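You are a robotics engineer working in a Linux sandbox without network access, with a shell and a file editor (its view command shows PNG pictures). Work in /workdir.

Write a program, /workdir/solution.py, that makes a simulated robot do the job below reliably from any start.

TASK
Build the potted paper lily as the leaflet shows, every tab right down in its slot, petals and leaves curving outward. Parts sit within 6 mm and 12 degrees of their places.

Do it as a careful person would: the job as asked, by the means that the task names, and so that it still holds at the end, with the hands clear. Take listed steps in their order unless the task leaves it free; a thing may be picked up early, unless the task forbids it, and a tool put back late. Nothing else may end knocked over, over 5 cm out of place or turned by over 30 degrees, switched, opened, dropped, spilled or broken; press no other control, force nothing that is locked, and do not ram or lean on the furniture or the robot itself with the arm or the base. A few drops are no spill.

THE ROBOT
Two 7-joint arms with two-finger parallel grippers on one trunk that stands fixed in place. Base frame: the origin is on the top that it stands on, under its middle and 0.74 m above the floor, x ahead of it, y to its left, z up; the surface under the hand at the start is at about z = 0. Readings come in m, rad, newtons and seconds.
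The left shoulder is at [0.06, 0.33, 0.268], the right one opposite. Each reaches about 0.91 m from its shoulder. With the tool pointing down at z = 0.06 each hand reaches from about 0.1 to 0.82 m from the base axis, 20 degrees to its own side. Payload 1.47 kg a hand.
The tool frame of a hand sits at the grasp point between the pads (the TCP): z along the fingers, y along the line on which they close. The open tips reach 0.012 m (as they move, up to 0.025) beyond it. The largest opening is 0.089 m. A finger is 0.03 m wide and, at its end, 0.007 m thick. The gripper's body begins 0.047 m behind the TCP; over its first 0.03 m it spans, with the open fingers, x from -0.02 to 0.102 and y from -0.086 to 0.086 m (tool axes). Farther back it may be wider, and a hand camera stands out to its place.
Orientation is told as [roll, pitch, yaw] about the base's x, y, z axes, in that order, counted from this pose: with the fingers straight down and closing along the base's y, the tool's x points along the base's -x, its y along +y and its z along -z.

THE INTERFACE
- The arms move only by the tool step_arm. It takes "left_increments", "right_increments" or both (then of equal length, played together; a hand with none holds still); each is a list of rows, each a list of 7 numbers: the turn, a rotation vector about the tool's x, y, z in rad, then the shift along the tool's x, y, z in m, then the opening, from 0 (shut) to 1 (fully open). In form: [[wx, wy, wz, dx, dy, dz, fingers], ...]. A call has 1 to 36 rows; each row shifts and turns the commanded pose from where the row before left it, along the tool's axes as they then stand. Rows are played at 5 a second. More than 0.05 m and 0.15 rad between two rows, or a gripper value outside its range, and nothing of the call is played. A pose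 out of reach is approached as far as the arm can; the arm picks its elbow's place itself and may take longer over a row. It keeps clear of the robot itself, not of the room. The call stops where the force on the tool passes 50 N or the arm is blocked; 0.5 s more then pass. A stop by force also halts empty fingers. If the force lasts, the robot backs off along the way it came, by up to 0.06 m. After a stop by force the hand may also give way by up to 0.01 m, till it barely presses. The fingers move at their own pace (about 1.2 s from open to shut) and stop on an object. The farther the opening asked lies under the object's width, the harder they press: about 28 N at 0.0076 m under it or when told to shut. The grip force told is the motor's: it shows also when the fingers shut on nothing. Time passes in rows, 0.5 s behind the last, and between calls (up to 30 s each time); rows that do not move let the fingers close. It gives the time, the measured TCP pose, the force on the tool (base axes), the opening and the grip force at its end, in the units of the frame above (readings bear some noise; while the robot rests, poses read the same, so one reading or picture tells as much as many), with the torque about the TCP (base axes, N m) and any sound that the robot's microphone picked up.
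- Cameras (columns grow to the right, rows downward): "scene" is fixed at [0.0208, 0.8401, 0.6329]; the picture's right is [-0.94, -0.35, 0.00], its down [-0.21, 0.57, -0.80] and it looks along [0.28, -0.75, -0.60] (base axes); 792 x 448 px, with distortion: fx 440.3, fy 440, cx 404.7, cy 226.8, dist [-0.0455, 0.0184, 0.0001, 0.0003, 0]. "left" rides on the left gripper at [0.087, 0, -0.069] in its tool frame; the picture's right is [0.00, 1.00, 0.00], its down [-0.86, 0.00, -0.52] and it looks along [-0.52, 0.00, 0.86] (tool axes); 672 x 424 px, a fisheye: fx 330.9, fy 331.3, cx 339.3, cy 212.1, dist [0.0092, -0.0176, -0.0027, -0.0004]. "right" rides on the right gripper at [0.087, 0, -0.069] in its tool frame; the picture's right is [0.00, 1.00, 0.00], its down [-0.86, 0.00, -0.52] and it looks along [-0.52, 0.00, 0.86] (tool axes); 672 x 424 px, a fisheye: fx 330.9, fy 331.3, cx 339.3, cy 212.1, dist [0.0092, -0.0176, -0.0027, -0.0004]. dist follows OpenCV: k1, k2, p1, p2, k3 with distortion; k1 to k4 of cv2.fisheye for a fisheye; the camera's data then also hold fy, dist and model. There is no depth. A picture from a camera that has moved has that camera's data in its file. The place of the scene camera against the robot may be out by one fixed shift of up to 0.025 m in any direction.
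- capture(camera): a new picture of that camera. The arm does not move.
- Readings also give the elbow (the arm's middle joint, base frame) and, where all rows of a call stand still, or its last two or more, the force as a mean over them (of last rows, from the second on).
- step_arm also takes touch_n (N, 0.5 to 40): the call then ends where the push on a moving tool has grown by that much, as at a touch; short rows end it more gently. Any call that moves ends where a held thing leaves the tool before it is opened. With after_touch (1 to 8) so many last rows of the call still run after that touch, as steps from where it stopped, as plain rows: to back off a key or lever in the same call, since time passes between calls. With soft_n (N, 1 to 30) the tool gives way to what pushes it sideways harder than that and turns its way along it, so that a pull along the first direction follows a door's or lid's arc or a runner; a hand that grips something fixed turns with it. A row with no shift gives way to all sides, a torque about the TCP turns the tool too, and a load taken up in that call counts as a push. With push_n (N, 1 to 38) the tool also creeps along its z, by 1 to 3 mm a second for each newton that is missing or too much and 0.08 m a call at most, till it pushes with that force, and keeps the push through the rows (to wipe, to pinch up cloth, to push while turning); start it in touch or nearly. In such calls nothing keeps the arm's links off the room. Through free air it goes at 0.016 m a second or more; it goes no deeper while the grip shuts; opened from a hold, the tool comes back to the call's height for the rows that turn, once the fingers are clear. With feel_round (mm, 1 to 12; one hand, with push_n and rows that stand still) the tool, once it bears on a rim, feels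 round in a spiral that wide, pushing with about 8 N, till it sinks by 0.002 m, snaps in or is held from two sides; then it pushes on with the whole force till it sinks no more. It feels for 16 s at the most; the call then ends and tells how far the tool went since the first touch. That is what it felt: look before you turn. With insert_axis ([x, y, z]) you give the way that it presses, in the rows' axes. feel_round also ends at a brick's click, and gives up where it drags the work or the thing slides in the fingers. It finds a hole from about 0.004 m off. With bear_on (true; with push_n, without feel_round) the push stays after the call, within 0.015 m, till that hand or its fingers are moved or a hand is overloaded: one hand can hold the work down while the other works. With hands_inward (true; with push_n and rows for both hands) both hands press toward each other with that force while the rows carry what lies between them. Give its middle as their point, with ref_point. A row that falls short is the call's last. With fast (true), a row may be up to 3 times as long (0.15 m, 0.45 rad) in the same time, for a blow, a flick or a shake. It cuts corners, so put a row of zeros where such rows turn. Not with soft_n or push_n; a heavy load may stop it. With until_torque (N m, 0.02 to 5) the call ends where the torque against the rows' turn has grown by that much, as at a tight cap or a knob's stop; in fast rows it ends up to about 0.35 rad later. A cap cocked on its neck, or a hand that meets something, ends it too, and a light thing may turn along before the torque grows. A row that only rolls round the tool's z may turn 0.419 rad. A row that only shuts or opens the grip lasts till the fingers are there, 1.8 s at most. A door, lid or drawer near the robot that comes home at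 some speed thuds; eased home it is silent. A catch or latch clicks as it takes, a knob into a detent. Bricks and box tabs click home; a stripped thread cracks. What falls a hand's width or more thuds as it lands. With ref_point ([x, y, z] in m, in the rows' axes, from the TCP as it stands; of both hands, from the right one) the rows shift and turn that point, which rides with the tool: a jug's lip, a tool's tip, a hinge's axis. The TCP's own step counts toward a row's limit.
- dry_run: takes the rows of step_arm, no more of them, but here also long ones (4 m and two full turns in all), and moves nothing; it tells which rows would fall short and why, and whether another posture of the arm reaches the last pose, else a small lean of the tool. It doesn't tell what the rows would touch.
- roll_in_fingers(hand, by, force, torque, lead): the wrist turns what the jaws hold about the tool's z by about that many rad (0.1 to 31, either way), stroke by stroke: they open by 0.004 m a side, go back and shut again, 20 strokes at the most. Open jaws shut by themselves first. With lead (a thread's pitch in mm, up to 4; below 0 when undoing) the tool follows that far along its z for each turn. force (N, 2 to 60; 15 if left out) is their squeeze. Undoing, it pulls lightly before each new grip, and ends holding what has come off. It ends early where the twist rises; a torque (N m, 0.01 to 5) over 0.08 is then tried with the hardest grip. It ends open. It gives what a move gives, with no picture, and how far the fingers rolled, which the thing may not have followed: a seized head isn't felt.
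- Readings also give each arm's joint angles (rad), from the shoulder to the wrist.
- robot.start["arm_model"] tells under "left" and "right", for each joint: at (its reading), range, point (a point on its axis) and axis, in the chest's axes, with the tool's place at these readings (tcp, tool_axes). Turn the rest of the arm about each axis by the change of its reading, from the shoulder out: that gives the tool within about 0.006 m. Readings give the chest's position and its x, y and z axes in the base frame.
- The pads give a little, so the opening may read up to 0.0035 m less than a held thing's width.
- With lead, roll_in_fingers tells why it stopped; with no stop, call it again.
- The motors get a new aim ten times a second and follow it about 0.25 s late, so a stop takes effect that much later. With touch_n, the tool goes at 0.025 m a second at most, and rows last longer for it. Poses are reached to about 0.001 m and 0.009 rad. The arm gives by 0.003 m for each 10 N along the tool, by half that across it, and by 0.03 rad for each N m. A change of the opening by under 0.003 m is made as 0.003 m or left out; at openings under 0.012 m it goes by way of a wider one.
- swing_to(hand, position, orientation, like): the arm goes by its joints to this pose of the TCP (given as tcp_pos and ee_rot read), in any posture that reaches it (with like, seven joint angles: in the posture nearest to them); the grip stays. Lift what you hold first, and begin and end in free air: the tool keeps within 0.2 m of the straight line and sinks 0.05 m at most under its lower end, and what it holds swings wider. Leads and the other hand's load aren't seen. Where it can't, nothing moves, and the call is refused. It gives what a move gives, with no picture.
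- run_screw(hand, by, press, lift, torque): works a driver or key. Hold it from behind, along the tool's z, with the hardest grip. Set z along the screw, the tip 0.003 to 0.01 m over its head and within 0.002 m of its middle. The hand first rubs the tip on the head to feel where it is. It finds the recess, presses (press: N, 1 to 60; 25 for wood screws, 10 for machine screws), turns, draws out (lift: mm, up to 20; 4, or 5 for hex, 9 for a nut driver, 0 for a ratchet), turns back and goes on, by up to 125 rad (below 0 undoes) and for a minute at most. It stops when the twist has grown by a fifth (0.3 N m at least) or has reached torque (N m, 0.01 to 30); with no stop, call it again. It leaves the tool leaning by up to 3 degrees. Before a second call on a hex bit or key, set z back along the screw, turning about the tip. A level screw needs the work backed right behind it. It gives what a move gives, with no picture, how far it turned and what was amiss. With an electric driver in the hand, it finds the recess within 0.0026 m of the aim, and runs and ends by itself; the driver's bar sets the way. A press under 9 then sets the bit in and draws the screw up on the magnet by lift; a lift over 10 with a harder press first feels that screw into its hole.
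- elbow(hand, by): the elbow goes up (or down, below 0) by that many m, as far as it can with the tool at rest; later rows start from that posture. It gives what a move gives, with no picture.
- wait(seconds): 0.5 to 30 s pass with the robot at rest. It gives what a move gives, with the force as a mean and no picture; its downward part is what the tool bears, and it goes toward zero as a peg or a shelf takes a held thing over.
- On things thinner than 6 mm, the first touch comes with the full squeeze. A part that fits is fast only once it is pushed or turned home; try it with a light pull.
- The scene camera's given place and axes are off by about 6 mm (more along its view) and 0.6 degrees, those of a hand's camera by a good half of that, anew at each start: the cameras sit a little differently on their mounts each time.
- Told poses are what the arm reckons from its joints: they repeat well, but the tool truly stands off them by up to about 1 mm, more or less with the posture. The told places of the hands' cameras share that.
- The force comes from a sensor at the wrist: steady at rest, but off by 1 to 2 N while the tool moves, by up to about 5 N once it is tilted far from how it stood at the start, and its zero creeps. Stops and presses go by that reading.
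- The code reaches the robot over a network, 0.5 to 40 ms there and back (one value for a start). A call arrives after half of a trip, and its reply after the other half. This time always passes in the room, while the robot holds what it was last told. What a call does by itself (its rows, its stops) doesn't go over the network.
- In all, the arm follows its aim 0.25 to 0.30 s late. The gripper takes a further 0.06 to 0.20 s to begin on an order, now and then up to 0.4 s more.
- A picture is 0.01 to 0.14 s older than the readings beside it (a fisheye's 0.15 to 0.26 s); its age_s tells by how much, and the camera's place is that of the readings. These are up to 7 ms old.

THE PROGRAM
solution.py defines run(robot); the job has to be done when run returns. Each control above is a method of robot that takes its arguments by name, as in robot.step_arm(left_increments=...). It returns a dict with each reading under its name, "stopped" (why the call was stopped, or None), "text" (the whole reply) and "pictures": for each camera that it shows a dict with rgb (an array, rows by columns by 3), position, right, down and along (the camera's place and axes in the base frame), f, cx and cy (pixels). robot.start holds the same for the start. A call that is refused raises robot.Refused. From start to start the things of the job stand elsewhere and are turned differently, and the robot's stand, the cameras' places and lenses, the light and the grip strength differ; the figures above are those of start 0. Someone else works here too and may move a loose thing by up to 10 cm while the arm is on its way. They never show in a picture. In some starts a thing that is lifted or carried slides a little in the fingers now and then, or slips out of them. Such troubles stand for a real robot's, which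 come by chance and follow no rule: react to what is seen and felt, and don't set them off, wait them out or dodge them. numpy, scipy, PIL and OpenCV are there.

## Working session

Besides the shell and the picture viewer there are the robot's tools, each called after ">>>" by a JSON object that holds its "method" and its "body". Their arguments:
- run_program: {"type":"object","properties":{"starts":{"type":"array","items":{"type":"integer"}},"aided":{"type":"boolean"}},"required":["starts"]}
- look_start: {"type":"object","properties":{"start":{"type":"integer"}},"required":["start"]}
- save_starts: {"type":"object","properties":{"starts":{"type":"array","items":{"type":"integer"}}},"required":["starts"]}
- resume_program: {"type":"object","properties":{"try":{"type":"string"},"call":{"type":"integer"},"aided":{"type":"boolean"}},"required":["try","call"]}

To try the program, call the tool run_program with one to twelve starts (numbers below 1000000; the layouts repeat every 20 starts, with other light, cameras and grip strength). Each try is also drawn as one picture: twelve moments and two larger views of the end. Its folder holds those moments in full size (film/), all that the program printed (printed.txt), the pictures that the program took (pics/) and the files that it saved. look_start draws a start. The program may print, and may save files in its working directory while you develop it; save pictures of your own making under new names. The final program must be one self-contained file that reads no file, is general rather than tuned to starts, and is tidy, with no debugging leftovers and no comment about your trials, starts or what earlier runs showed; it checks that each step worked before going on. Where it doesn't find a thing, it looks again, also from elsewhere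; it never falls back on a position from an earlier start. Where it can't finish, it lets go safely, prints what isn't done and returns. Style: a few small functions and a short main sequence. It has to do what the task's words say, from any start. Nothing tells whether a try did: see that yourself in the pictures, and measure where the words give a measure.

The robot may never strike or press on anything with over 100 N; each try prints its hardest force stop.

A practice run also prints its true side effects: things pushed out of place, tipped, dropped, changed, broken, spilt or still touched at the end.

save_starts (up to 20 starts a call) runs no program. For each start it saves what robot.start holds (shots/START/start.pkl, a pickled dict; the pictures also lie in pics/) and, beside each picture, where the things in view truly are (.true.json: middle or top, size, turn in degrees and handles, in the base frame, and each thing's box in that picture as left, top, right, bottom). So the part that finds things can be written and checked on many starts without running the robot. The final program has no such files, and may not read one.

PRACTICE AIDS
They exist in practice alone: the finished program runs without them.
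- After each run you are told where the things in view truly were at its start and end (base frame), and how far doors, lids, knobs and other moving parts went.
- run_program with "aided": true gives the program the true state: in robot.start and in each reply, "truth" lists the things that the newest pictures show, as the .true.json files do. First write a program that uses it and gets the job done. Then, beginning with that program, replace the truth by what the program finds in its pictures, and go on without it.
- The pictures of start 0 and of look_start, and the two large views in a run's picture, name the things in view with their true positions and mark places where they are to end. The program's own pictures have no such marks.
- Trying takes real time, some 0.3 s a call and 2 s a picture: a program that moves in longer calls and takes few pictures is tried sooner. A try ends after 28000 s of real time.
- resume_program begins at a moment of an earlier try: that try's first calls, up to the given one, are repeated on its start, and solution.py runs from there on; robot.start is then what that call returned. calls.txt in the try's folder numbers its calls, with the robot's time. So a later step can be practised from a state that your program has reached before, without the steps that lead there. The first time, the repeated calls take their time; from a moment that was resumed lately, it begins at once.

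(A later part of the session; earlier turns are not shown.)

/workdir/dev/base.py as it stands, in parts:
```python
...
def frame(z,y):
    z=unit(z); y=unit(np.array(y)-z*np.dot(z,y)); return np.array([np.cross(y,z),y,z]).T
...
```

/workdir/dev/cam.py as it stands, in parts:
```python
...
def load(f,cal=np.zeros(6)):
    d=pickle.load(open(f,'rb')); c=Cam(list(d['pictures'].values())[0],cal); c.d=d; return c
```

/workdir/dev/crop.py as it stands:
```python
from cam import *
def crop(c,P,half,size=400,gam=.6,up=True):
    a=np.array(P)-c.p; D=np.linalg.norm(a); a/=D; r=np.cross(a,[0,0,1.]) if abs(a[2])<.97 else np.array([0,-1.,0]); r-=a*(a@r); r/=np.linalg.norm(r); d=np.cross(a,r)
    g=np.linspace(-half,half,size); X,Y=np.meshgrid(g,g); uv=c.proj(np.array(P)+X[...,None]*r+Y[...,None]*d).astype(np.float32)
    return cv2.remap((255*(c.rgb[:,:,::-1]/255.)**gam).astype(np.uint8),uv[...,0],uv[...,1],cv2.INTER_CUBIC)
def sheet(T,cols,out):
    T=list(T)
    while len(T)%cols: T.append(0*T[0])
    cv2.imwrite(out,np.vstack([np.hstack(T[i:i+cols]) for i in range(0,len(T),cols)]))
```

View /workdir/view/a.png

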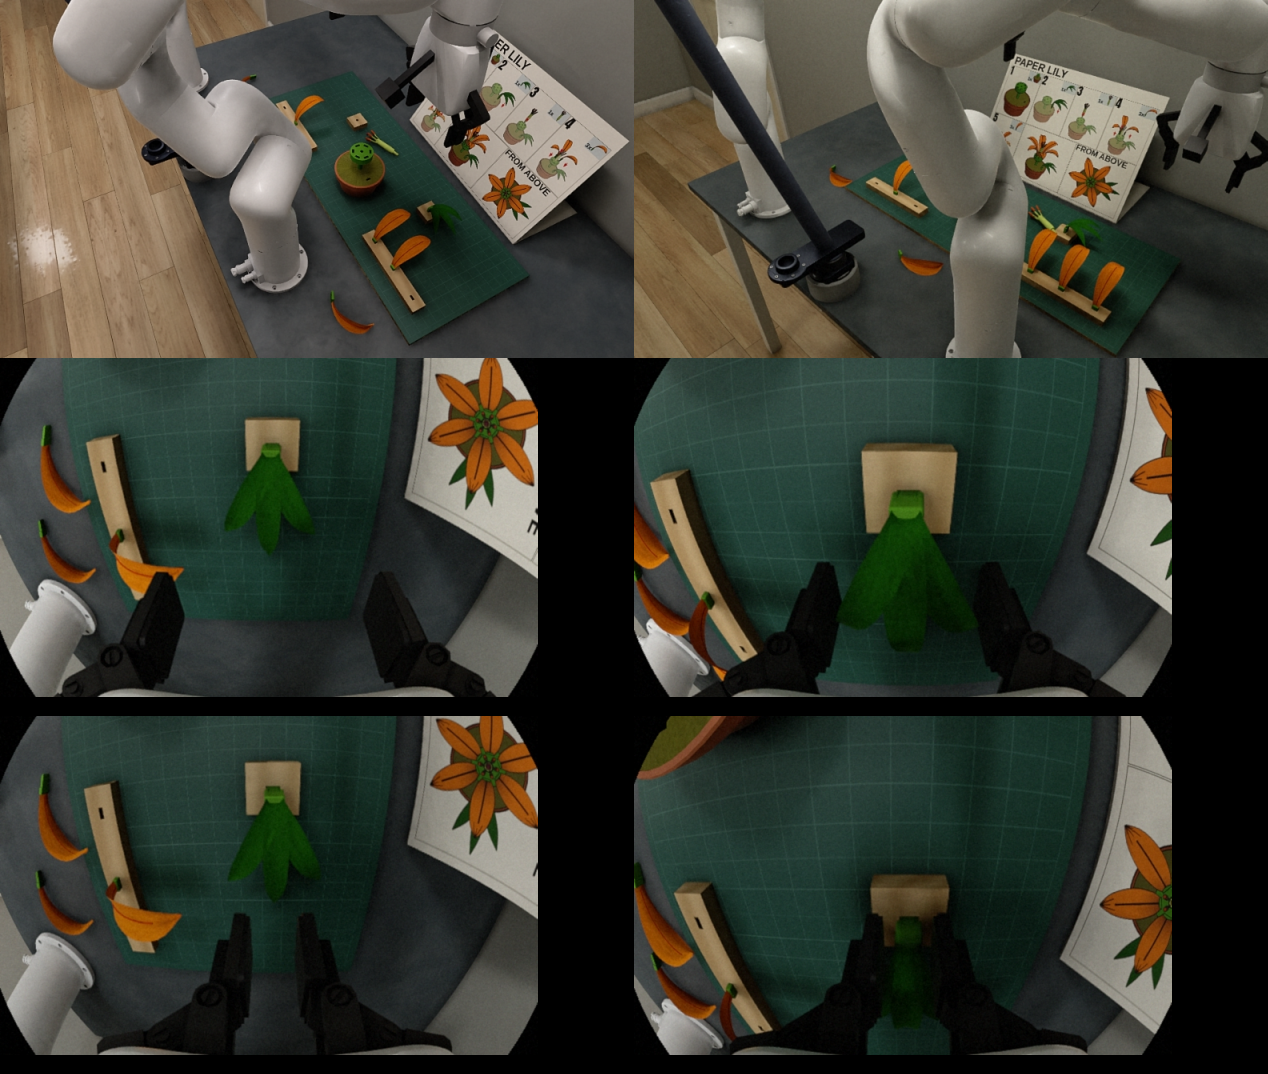

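```bash
cd /workdir
mkdir -p src; cat > src/00_head.py <<'EOF'
"""Builds the potted paper lily of the leaflet: leaf spray, stamen bunch, then twice three petals.

Parts are found by fitting their outlines in the hand cameras' pictures. Poses are 4 x 4 matrices
in the base frame. A part's own frame has its origin at the shoulder above its tab, z up the stem
and x toward the side to which it curves.
"""
import itertools
from dataclasses import dataclass, field

import cv2
import numpy as np
from scipy.interpolate import CubicSpline
from scipy.optimize import least_squares
from scipy.spatial import cKDTree
from scipy.spatial.distance import cdist
from scipy.spatial.transform import Rotation

MM = 0.001
HANDS = ("left", "right")
OTHER = {"left": "right", "right": "left"}
inv = np.linalg.inv


class Setback(Exception):
    """A step did not work, and may be tried anew."""


# ---------------------------------------------------------------- poses

def pose(place=(0, 0, 0), axes=np.eye(3)):
    result = np.eye(4)
    result[:3, :3], result[:3, 3] = axes, place
    return result


def shift(x=0.0, y=0.0, z=0.0):
    return pose((x, y, z))


def turn(axis, degrees):
    return pose(axes=Rotation.from_euler(axis, degrees, degrees=True).as_matrix())


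def twist(six):
    return pose(six[:3], Rotation.from_rotvec(six[3:6]).as_matrix())


def apply(frame, points):
    return np.asarray(points) @ frame[:3, :3].T + frame[:3, 3]


def unit(vector):
    return np.asarray(vector) / np.linalg.norm(vector, axis=-1, keepdims=True)


def gap(a, b):
    """The distance and the angle in degrees between two poses."""
    between = inv(a) @ b
    return np.linalg.norm(between[:3, 3]), np.degrees(Rotation.from_matrix(between[:3, :3]).magnitude())


def heading(frame):
    return np.degrees(np.arctan2(frame[1, 0], frame[0, 0]))


DOWN = turn("y", 180)
CAMERA = shift(0.087, 0, -0.069) @ turn("y", -31.1) @ turn("z", 90)


EOF
cat > src/30_arm.py <<'EOF'
# ---------------------------------------------------------------- the robot's body

def beads(a, b, count, radius):
    return np.c_[np.linspace(a, b, count), np.full(count, radius)]


def finger_tip(width):
    """How far the finger tips reach beyond the TCP at this opening."""
    return np.sqrt(0.055 ** 2 - (width / 2 - 0.009) ** 2) - 0.030


def hand_spheres(width):
    """Spheres (x, y, z, radius) that cover a gripper and its camera, in the tool frame."""
    y, z = width / 2, finger_tip(width)
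    finger = [beads((-0.0115, y + 0.0035, z - back), (0.0115, y + 0.0035, z - back), 5, 0.0036)
              for back in (0.0035, 0.009, 0.015)]
    finger += [beads((-0.015, y + side, z), (0.015, y + side, z), 3, 0) for side in (0, 0.007)]
    finger += [beads((-0.010, y + 0.006, z - back), (0.010, y + 0.006, z - back), 3, 0.006)
               for back in (0.023, 0.033)]
    finger += [beads((x, y + 0.011, z - 0.046), (x, y + 0.026, z - 0.061), 2, 0.009) for x in (-0.008, 0.008)]
    finger += [beads((0, y + 0.026, z - 0.061), (0, 0.035, -0.091), 4, 0.011)]
    finger = np.vstack(finger)
    body = [beads((0, -0.031, -0.066), (0, 0.031, -0.066), 5, 0.023),
            beads((0, -0.022, -0.092), (0, 0.022, -0.092), 3, 0.032),
            beads((0, 0, -0.12), (0, 0, -0.18), 3, 0.046),
            beads((-0.032, 0, -0.085), (-0.032, 0, -0.095), 2, 0.021),
            beads((0.04, 0, -0.115), (0.075, 0, -0.093), 3, 0.013),
            beads((0.092, 0, -0.078), (0.092, 0, -0.078), 1, 0.022)]
    return np.vstack([finger, finger * [1, -1, 1, 1]] + body)


def carried(frames, spheres):
    """The spheres as each of these frames carries them."""
    centres = spheres[:, :3] @ frames[..., :3, :3].swapaxes(-1, -2) + frames[..., None, :3, 3]
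    return np.concatenate([centres, np.broadcast_to(spheres[:, 3:], centres.shape[:-1] + (1,))], -1)


def sphere_gap(many, others):
    """For each set of spheres, its least distance to the others."""
    flat = many.reshape(-1, 4)
    gaps = (cdist(flat[:, :3], others[:, :3]) - others[:, 3]).min(1) - flat[:, 3]
    return gaps.reshape(many.shape[:-1]).min(-1)


POLE = np.vstack([beads((0, 0, 0.02), (0, 0, 0.07), 2, 0.05), beads((0.04, 0, 0.1), (-0.07, 0, 0.1), 4, 0.035),
                  beads((-0.03, 0, 0.12), (-0.05, 0, 0.75), 20, 0.03), beads((-0.03, 0, 0.8), (0, 0, 0.85), 2, 0.07)])


class Chain:
    """The kinematics of one arm; postures come in arrays of shape (n, 7)."""

    def __init__(self, start, hand):
        model = start["arm_model"][hand]
        chest = pose(start["chest position"], np.array(start["chest axes"]).T)
        self.zero = np.array(model["at"])
        self.low, self.high = np.array(model["range"]).T
        self.points = apply(chest, model["point"])
        self.axes = unit(np.array(model["axis"]) @ chest[:3, :3].T)
        tool_axes = Rotation.from_matrix(np.array(model["tool_axes"]).T).as_matrix()
        self.tool = chest @ pose(model["tcp"], tool_axes)
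        p, a = self.points, self.axes
        self.column = beads(p[0] * [1, 1, 0.08], p[0] * [1, 1, 0.75], 6, 0.066)
        bend = p[4] - a[4] * ((p[4] - p[3]) @ a[4] - 0.04)
        self.links = [(1, np.vstack([beads(p[1] - 0.035 * a[1], p[1] + 0.035 * a[1], 3, 0.068),
                                     beads(p[1], p[2], 6, 0.062)[1:]])),
                      (3, np.vstack([beads(p[3] - 0.035 * a[3], p[3] + 0.035 * a[3], 3, 0.062),
                                     beads(bend, p[4], 6, 0.056)[:-1]])),
                      (5, np.vstack([beads(p[5] - 0.035 * a[5], p[5] + 0.035 * a[5], 3, 0.056),
                                     beads(*apply(self.tool, [(0, 0, -0.21), (0, 0, -0.26)]), 2, 0.05)]))]

    def motions(self, q):
        """How each link has moved from where the model tells it."""
        spins = Rotation.from_rotvec(((q - self.zero)[..., None] * self.axes).reshape(-1, 3)).as_matrix()
        steps = np.tile(np.eye(4), (len(q), 7, 1, 1))
        steps[..., :3, :3] = spins.reshape(-1, 7, 3, 3)
        steps[..., :3, 3] = self.points - np.einsum("njab,jb->nja", steps[..., :3, :3], self.points)
        for joint in range(1, 7):
            steps[:, joint] = steps[:, joint - 1] @ steps[:, joint]
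        return steps

    def tool_pose(self, q):
        return self.motions(np.atleast_2d(q))[:, 6] @ self.tool

    def spheres(self, q):
        motions = self.motions(q)
        return np.concatenate([carried(motions[:, joint], spheres) for joint, spheres in self.links], 1)

    def strain(self, q):
        """How awkward postures are (an elbow far from upright, joints near their ends), and the slope of that."""
        over = np.maximum(q - self.high + 0.6, 0) - np.maximum(self.low + 0.6 - q, 0)
        weights = np.array([0.15, 0.15, 0.5, 0, 0.05, 0, 0])
        return (weights * q ** 2 + 12 * over ** 2).sum(-1), weights * q + 12 * over

    def solve(self, targets, q, relax=0.25, rounds=45):
        """Postures, sought from q on, that put the tool at the targets, and which of them do."""
        q = np.array(q, float)
        for count in range(rounds):
            motions = self.motions(q)
            tool = motions[:, 6] @ self.tool
            miss = np.c_[targets[:, :3, 3] - tool[:, :3, 3],
                         0.3 * Rotation.from_matrix(targets[:, :3, :3] @ tool[:, :3, :3].swapaxes(1, 2)).as_rotvec()]
            axes = np.einsum("njab,jb->nja", motions[..., :3, :3], self.axes)
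            points = np.einsum("njab,jb->nja", motions[..., :3, :3], self.points) + motions[..., :3, 3]
            slopes = np.concatenate([np.cross(axes, tool[:, None, :3, 3] - points), 0.3 * axes], 2)
            ease = -np.clip(relax * self.strain(q)[1], -0.2, 0.2) * (count < rounds - 6)
            wanted = miss - np.einsum("nji,nj->ni", slopes, ease)
            damping = (0.05 * (miss ** 2).sum(1) + 1e-5)[:, None, None] * np.eye(6)
            step = ease + (slopes @ np.linalg.solve(slopes.swapaxes(1, 2) @ slopes + damping, wanted[..., None]))[..., 0]
            q += step / np.maximum(1, np.abs(step).max(1, keepdims=True) / 0.6)
            q[:, 6] = (q[:, 6] + np.pi) % (2 * np.pi) - np.pi if relax and count < rounds // 3 else q[:, 6]
            q = np.clip(q, self.low + 0.04, self.high - 0.04)
        return q, np.linalg.norm(miss, axis=1) < 0.3 * MM


EOF
cat > dev/ov.py <<'EOF'
import sys; sys.path.insert(0,'dev')
exec(open('src/00_head.py').read()+open('src/30_arm.py').read())
import pickle; from cam import load
from crop import sheet
def draw(im,proj,S,pos,f,col):
    for s in S:
        uv=proj(s[None,:3])[0]; r=f*s[3]/np.linalg.norm(s[:3]-pos)
        if np.abs(uv).max()<3000: cv2.circle(im,(int(uv[0]),int(uv[1])),int(r),col,1)
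T=[]
for s in (10,3,14,12):
    d=pickle.load(open(f'shots/{s}/start.pkl','rb')); p=d['pictures']['scene']; im=p['rgb'][:,:,::-1].copy()
    R=np.array([p['right'],p['down'],p['along']]); K=np.array([[p['f'],0,p['cx']],[0,p['fy'],p['cy']],[0,0,1]])
    proj=lambda X:cv2.projectPoints((X-p['position'])@R.T,np.zeros(3),np.zeros(3),K,np.array(p['dist']))[0].reshape(-1,2)
    draw(im,proj,POLE,p['position'],p['f'],(0,0,255))
    for h in HANDS:
        c=Chain(d,h); q=np.array([d[h+'_joint angles']]); draw(im,proj,np.vstack([c.spheres(q)[0],c.column]),p['position'],p['f'],(255,0,0))
    if s==10: im=cv2.resize(im[:336,150:744],(792,448))
    T.append(im)
cal=np.load('dev/cal0.npy'); st=pickle.load(open('shots/0/start.pkl','rb'))
for k in (4,5):
    c=load(f'runs/005_start0/side{k-1 if k==4 else k}.pkl' if 0 else f'runs/005_start0/side{k}.pkl',cal[6:12]); d=c.d; im=(255*(c.rgb[:,:,::-1]/255.)**.5).astype(np.uint8)
    tool=pose(d['left_tcp_pos'],Rotation.from_euler('xyz',d['left_ee_rot']).as_matrix())@DOWN
    print(gap(Chain(st,'left').tool_pose(d['left_joint angles'])[0],tool))
    im=cv2.resize(im[150:,150:546],None,fx=2,fy=2)[:548]
    draw(im,lambda X:(c.proj(X)-[150,150])*2,carried(tool,hand_spheres(.034)),c.p,660,(0,255,255)); T.append(im[100:548])
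pic=st['pictures']['left']; tool=pose(st['left_tcp_pos'])@DOWN; print(inv(tool)@pose(pic['position'],np.array([pic['right'],pic['down'],pic['along']]).T),CAMERA)
sheet(T,2,'view/a.png')
EOF
python3 dev/ov.py
```

```text
(np.float64(0.0007495730549607441), np.float64(0.10794424921408433))
(np.float64(0.00040862174495139274), np.float64(0.12204920988517536))
[[-1.000e-04 -8.554e-01 -5.180e-01  8.690e-02]
 [ 1.000e+00  9.000e-04 -1.700e-03  1.000e-04]
 [ 1.900e-03 -5.180e-01  8.554e-01 -6.960e-02]
 [ 0.000e+00  0.000e+00  0.000e+00  1.000e+00]] [[ 1.90129487e-16 -8.56267085e-01 -5.16533329e-01  8.70000000e-02]
 [ 1.00000000e+00  2.22044605e-16  0.00000000e+00  0.00000000e+00]
 [ 1.14693439e-16 -5.16533329e-01  8.56267085e-01 -6.90000000e-02]
 [ 0.00000000e+00  0.00000000e+00  0.00000000e+00  1.00000000e+00]]
```

View /workdir/view/a.png

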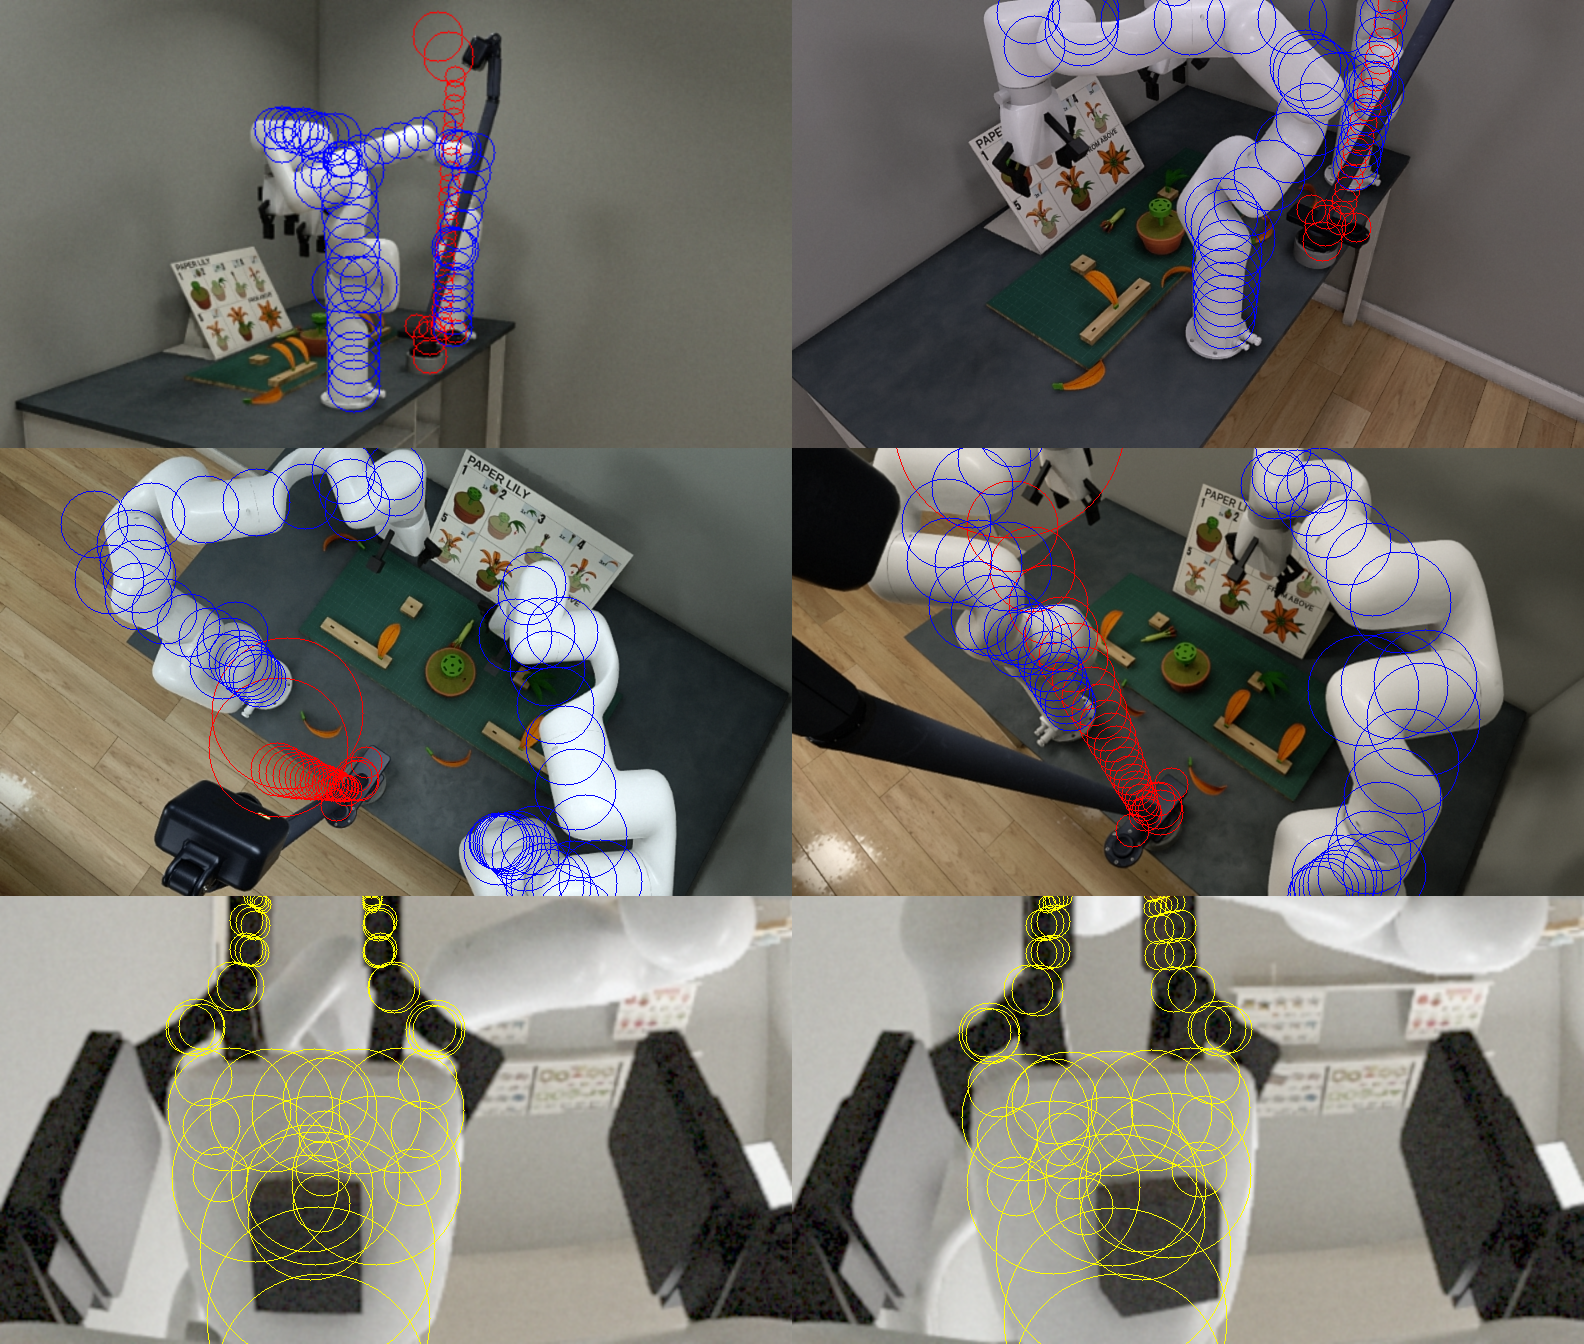

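```bash
cd /workdir; ls; ls src dev runs; cat src/00_head.py src/30_arm.py
```

```text
dev
pics
runs
shots
solution.py
src
start0
view
dev:
base.py
cal0.npy
cal1.py
cal2.py
cal_pot.npy
cal_rpot.npy
cam.py
crop.py
e1.py
e2.py
e3.py
e4.py
fitpetal.py
fitspray.py
mont.py
ov.py
petal0.npy
shape.py
spray0.npy
t.py

runs:
002_start0
003_start0
004_start0
005_start0

src:
00_head.py
30_arm.py
"""Builds the potted paper lily of the leaflet: leaf spray, stamen bunch, then twice three petals.

Parts are found by fitting their outlines in the hand cameras' pictures. Poses are 4 x 4 matrices
in the base frame. A part's own frame has its origin at the shoulder above its tab, z up the stem
and x toward the side to which it curves.
"""
import itertools
from dataclasses import dataclass, field

import cv2
import numpy as np
from scipy.interpolate import CubicSpline
from scipy.optimize import least_squares
from scipy.spatial import cKDTree
from scipy.spatial.distance import cdist
from scipy.spatial.transform import Rotation

MM = 0.001
HANDS = ("left", "right")
OTHER = {"left": "right", "right": "left"}
inv = np.linalg.inv


class Setback(Exception):
    """A step did not work, and may be tried anew."""


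# ---------------------------------------------------------------- poses

def pose(place=(0, 0, 0), axes=np.eye(3)):
    result = np.eye(4)
    result[:3, :3], result[:3, 3] = axes, place
    return result


def shift(x=0.0, y=0.0, z=0.0):
    return pose((x, y, z))


def turn(axis, degrees):
    return pose(axes=Rotation.from_euler(axis, degrees, degrees=True).as_matrix())


def twist(six):
    return pose(six[:3], Rotation.from_rotvec(six[3:6]).as_matrix())


def apply(frame, points):
    return np.asarray(points) @ frame[:3, :3].T + frame[:3, 3]


def unit(vector):
    return np.asarray(vector) / np.linalg.norm(vector, axis=-1, keepdims=True)


def gap(a, b):
    """The distance and the angle in degrees between two poses."""
    between = inv(a) @ b
    return np.linalg.norm(between[:3, 3]), np.degrees(Rotation.from_matrix(between[:3, :3]).magnitude())


def heading(frame):
    return np.degrees(np.arctan2(frame[1, 0], frame[0, 0]))


DOWN = turn("y", 180)
CAMERA = shift(0.087, 0, -0.069) @ turn("y", -31.1) @ turn("z", 90)


# ---------------------------------------------------------------- the robot's body

def beads(a, b, count, radius):
    return np.c_[np.linspace(a, b, count), np.full(count, radius)]


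def finger_tip(width):
    """How far the finger tips reach beyond the TCP at this opening."""
    return np.sqrt(0.055 ** 2 - (width / 2 - 0.009) ** 2) - 0.030


def hand_spheres(width):
    """Spheres (x, y, z, radius) that cover a gripper and its camera, in the tool frame."""
    y, z = width / 2, finger_tip(width)
    finger = [beads((-0.0115, y + 0.0035, z - back), (0.0115, y + 0.0035, z - back), 5, 0.0036)
              for back in (0.0035, 0.009, 0.015)]
    finger += [beads((-0.015, y + side, z), (0.015, y + side, z), 3, 0) for side in (0, 0.007)]
    finger += [beads((-0.010, y + 0.006, z - back), (0.010, y + 0.006, z - back), 3, 0.006)
               for back in (0.023, 0.033)]
    finger += [beads((x, y + 0.011, z - 0.046), (x, y + 0.026, z - 0.061), 2, 0.009) for x in (-0.008, 0.008)]
    finger += [beads((0, y + 0.026, z - 0.061), (0, 0.035, -0.091), 4, 0.011)]
    finger = np.vstack(finger)
    body = [beads((0, -0.031, -0.066), (0, 0.031, -0.066), 5, 0.023),
            beads((0, -0.022, -0.092), (0, 0.022, -0.092), 3, 0.032),
            beads((0, 0, -0.12), (0, 0, -0.18), 3, 0.046),
            beads((-0.032, 0, -0.085), (-0.032, 0, -0.095), 2, 0.021),
            beads((0.04, 0, -0.115), (0.075, 0, -0.093), 3, 0.013),
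            beads((0.092, 0, -0.078), (0.092, 0, -0.078), 1, 0.022)]
    return np.vstack([finger, finger * [1, -1, 1, 1]] + body)


def carried(frames, spheres):
    """The spheres as each of these frames carries them."""
    centres = spheres[:, :3] @ frames[..., :3, :3].swapaxes(-1, -2) + frames[..., None, :3, 3]
    return np.concatenate([centres, np.broadcast_to(spheres[:, 3:], centres.shape[:-1] + (1,))], -1)


def sphere_gap(many, others):
    """For each set of spheres, its least distance to the others."""
    flat = many.reshape(-1, 4)
    gaps = (cdist(flat[:, :3], others[:, :3]) - others[:, 3]).min(1) - flat[:, 3]
    return gaps.reshape(many.shape[:-1]).min(-1)


POLE = np.vstack([beads((0, 0, 0.02), (0, 0, 0.07), 2, 0.05), beads((0.04, 0, 0.1), (-0.07, 0, 0.1), 4, 0.035),
                  beads((-0.03, 0, 0.12), (-0.05, 0, 0.75), 20, 0.03), beads((-0.03, 0, 0.8), (0, 0, 0.85), 2, 0.07)])


class Chain:
    """The kinematics of one arm; postures come in arrays of shape (n, 7)."""

    def __init__(self, start, hand):
        model = start["arm_model"][hand]
        chest = pose(start["chest position"], np.array(start["chest axes"]).T)
        self.zero = np.array(model["at"])
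        self.low, self.high = np.array(model["range"]).T
        self.points = apply(chest, model["point"])
        self.axes = unit(np.array(model["axis"]) @ chest[:3, :3].T)
        tool_axes = Rotation.from_matrix(np.array(model["tool_axes"]).T).as_matrix()
        self.tool = chest @ pose(model["tcp"], tool_axes)
        p, a = self.points, self.axes
        self.column = beads(p[0] * [1, 1, 0.08], p[0] * [1, 1, 0.75], 6, 0.066)
        bend = p[4] - a[4] * ((p[4] - p[3]) @ a[4] - 0.04)
        self.links = [(1, np.vstack([beads(p[1] - 0.035 * a[1], p[1] + 0.035 * a[1], 3, 0.068),
                                     beads(p[1], p[2], 6, 0.062)[1:]])),
                      (3, np.vstack([beads(p[3] - 0.035 * a[3], p[3] + 0.035 * a[3], 3, 0.062),
                                     beads(bend, p[4], 6, 0.056)[:-1]])),
                      (5, np.vstack([beads(p[5] - 0.035 * a[5], p[5] + 0.035 * a[5], 3, 0.056),
                                     beads(*apply(self.tool, [(0, 0, -0.21), (0, 0, -0.26)]), 2, 0.05)]))]

    def motions(self, q):
        """How each link has moved from where the model tells it."""
        spins = Rotation.from_rotvec(((q - self.zero)[..., None] * self.axes).reshape(-1, 3)).as_matrix()
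        steps = np.tile(np.eye(4), (len(q), 7, 1, 1))
        steps[..., :3, :3] = spins.reshape(-1, 7, 3, 3)
        steps[..., :3, 3] = self.points - np.einsum("njab,jb->nja", steps[..., :3, :3], self.points)
        for joint in range(1, 7):
            steps[:, joint] = steps[:, joint - 1] @ steps[:, joint]
        return steps

    def tool_pose(self, q):
        return self.motions(np.atleast_2d(q))[:, 6] @ self.tool

    def spheres(self, q):
        motions = self.motions(q)
        return np.concatenate([carried(motions[:, joint], spheres) for joint, spheres in self.links], 1)

    def strain(self, q):
        """How awkward postures are (an elbow far from upright, joints near their ends), and the slope of that."""
        over = np.maximum(q - self.high + 0.6, 0) - np.maximum(self.low + 0.6 - q, 0)
        weights = np.array([0.15, 0.15, 0.5, 0, 0.05, 0, 0])
        return (weights * q ** 2 + 12 * over ** 2).sum(-1), weights * q + 12 * over

    def solve(self, targets, q, relax=0.25, rounds=45):
        """Postures, sought from q on, that put the tool at the targets, and which of them do."""
        q = np.array(q, float)
        for count in range(rounds):
            motions = self.motions(q)
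            tool = motions[:, 6] @ self.tool
            miss = np.c_[targets[:, :3, 3] - tool[:, :3, 3],
                         0.3 * Rotation.from_matrix(targets[:, :3, :3] @ tool[:, :3, :3].swapaxes(1, 2)).as_rotvec()]
            axes = np.einsum("njab,jb->nja", motions[..., :3, :3], self.axes)
            points = np.einsum("njab,jb->nja", motions[..., :3, :3], self.points) + motions[..., :3, 3]
            slopes = np.concatenate([np.cross(axes, tool[:, None, :3, 3] - points), 0.3 * axes], 2)
            ease = -np.clip(relax * self.strain(q)[1], -0.2, 0.2) * (count < rounds - 6)
            wanted = miss - np.einsum("nji,nj->ni", slopes, ease)
            damping = (0.05 * (miss ** 2).sum(1) + 1e-5)[:, None, None] * np.eye(6)
            step = ease + (slopes @ np.linalg.solve(slopes.swapaxes(1, 2) @ slopes + damping, wanted[..., None]))[..., 0]
            q += step / np.maximum(1, np.abs(step).max(1, keepdims=True) / 0.6)
            q[:, 6] = (q[:, 6] + np.pi) % (2 * np.pi) - np.pi if relax and count < rounds // 3 else q[:, 6]
            q = np.clip(q, self.low + 0.04, self.high - 0.04)
        return q, np.linalg.norm(miss, axis=1) < 0.3 * MM
```

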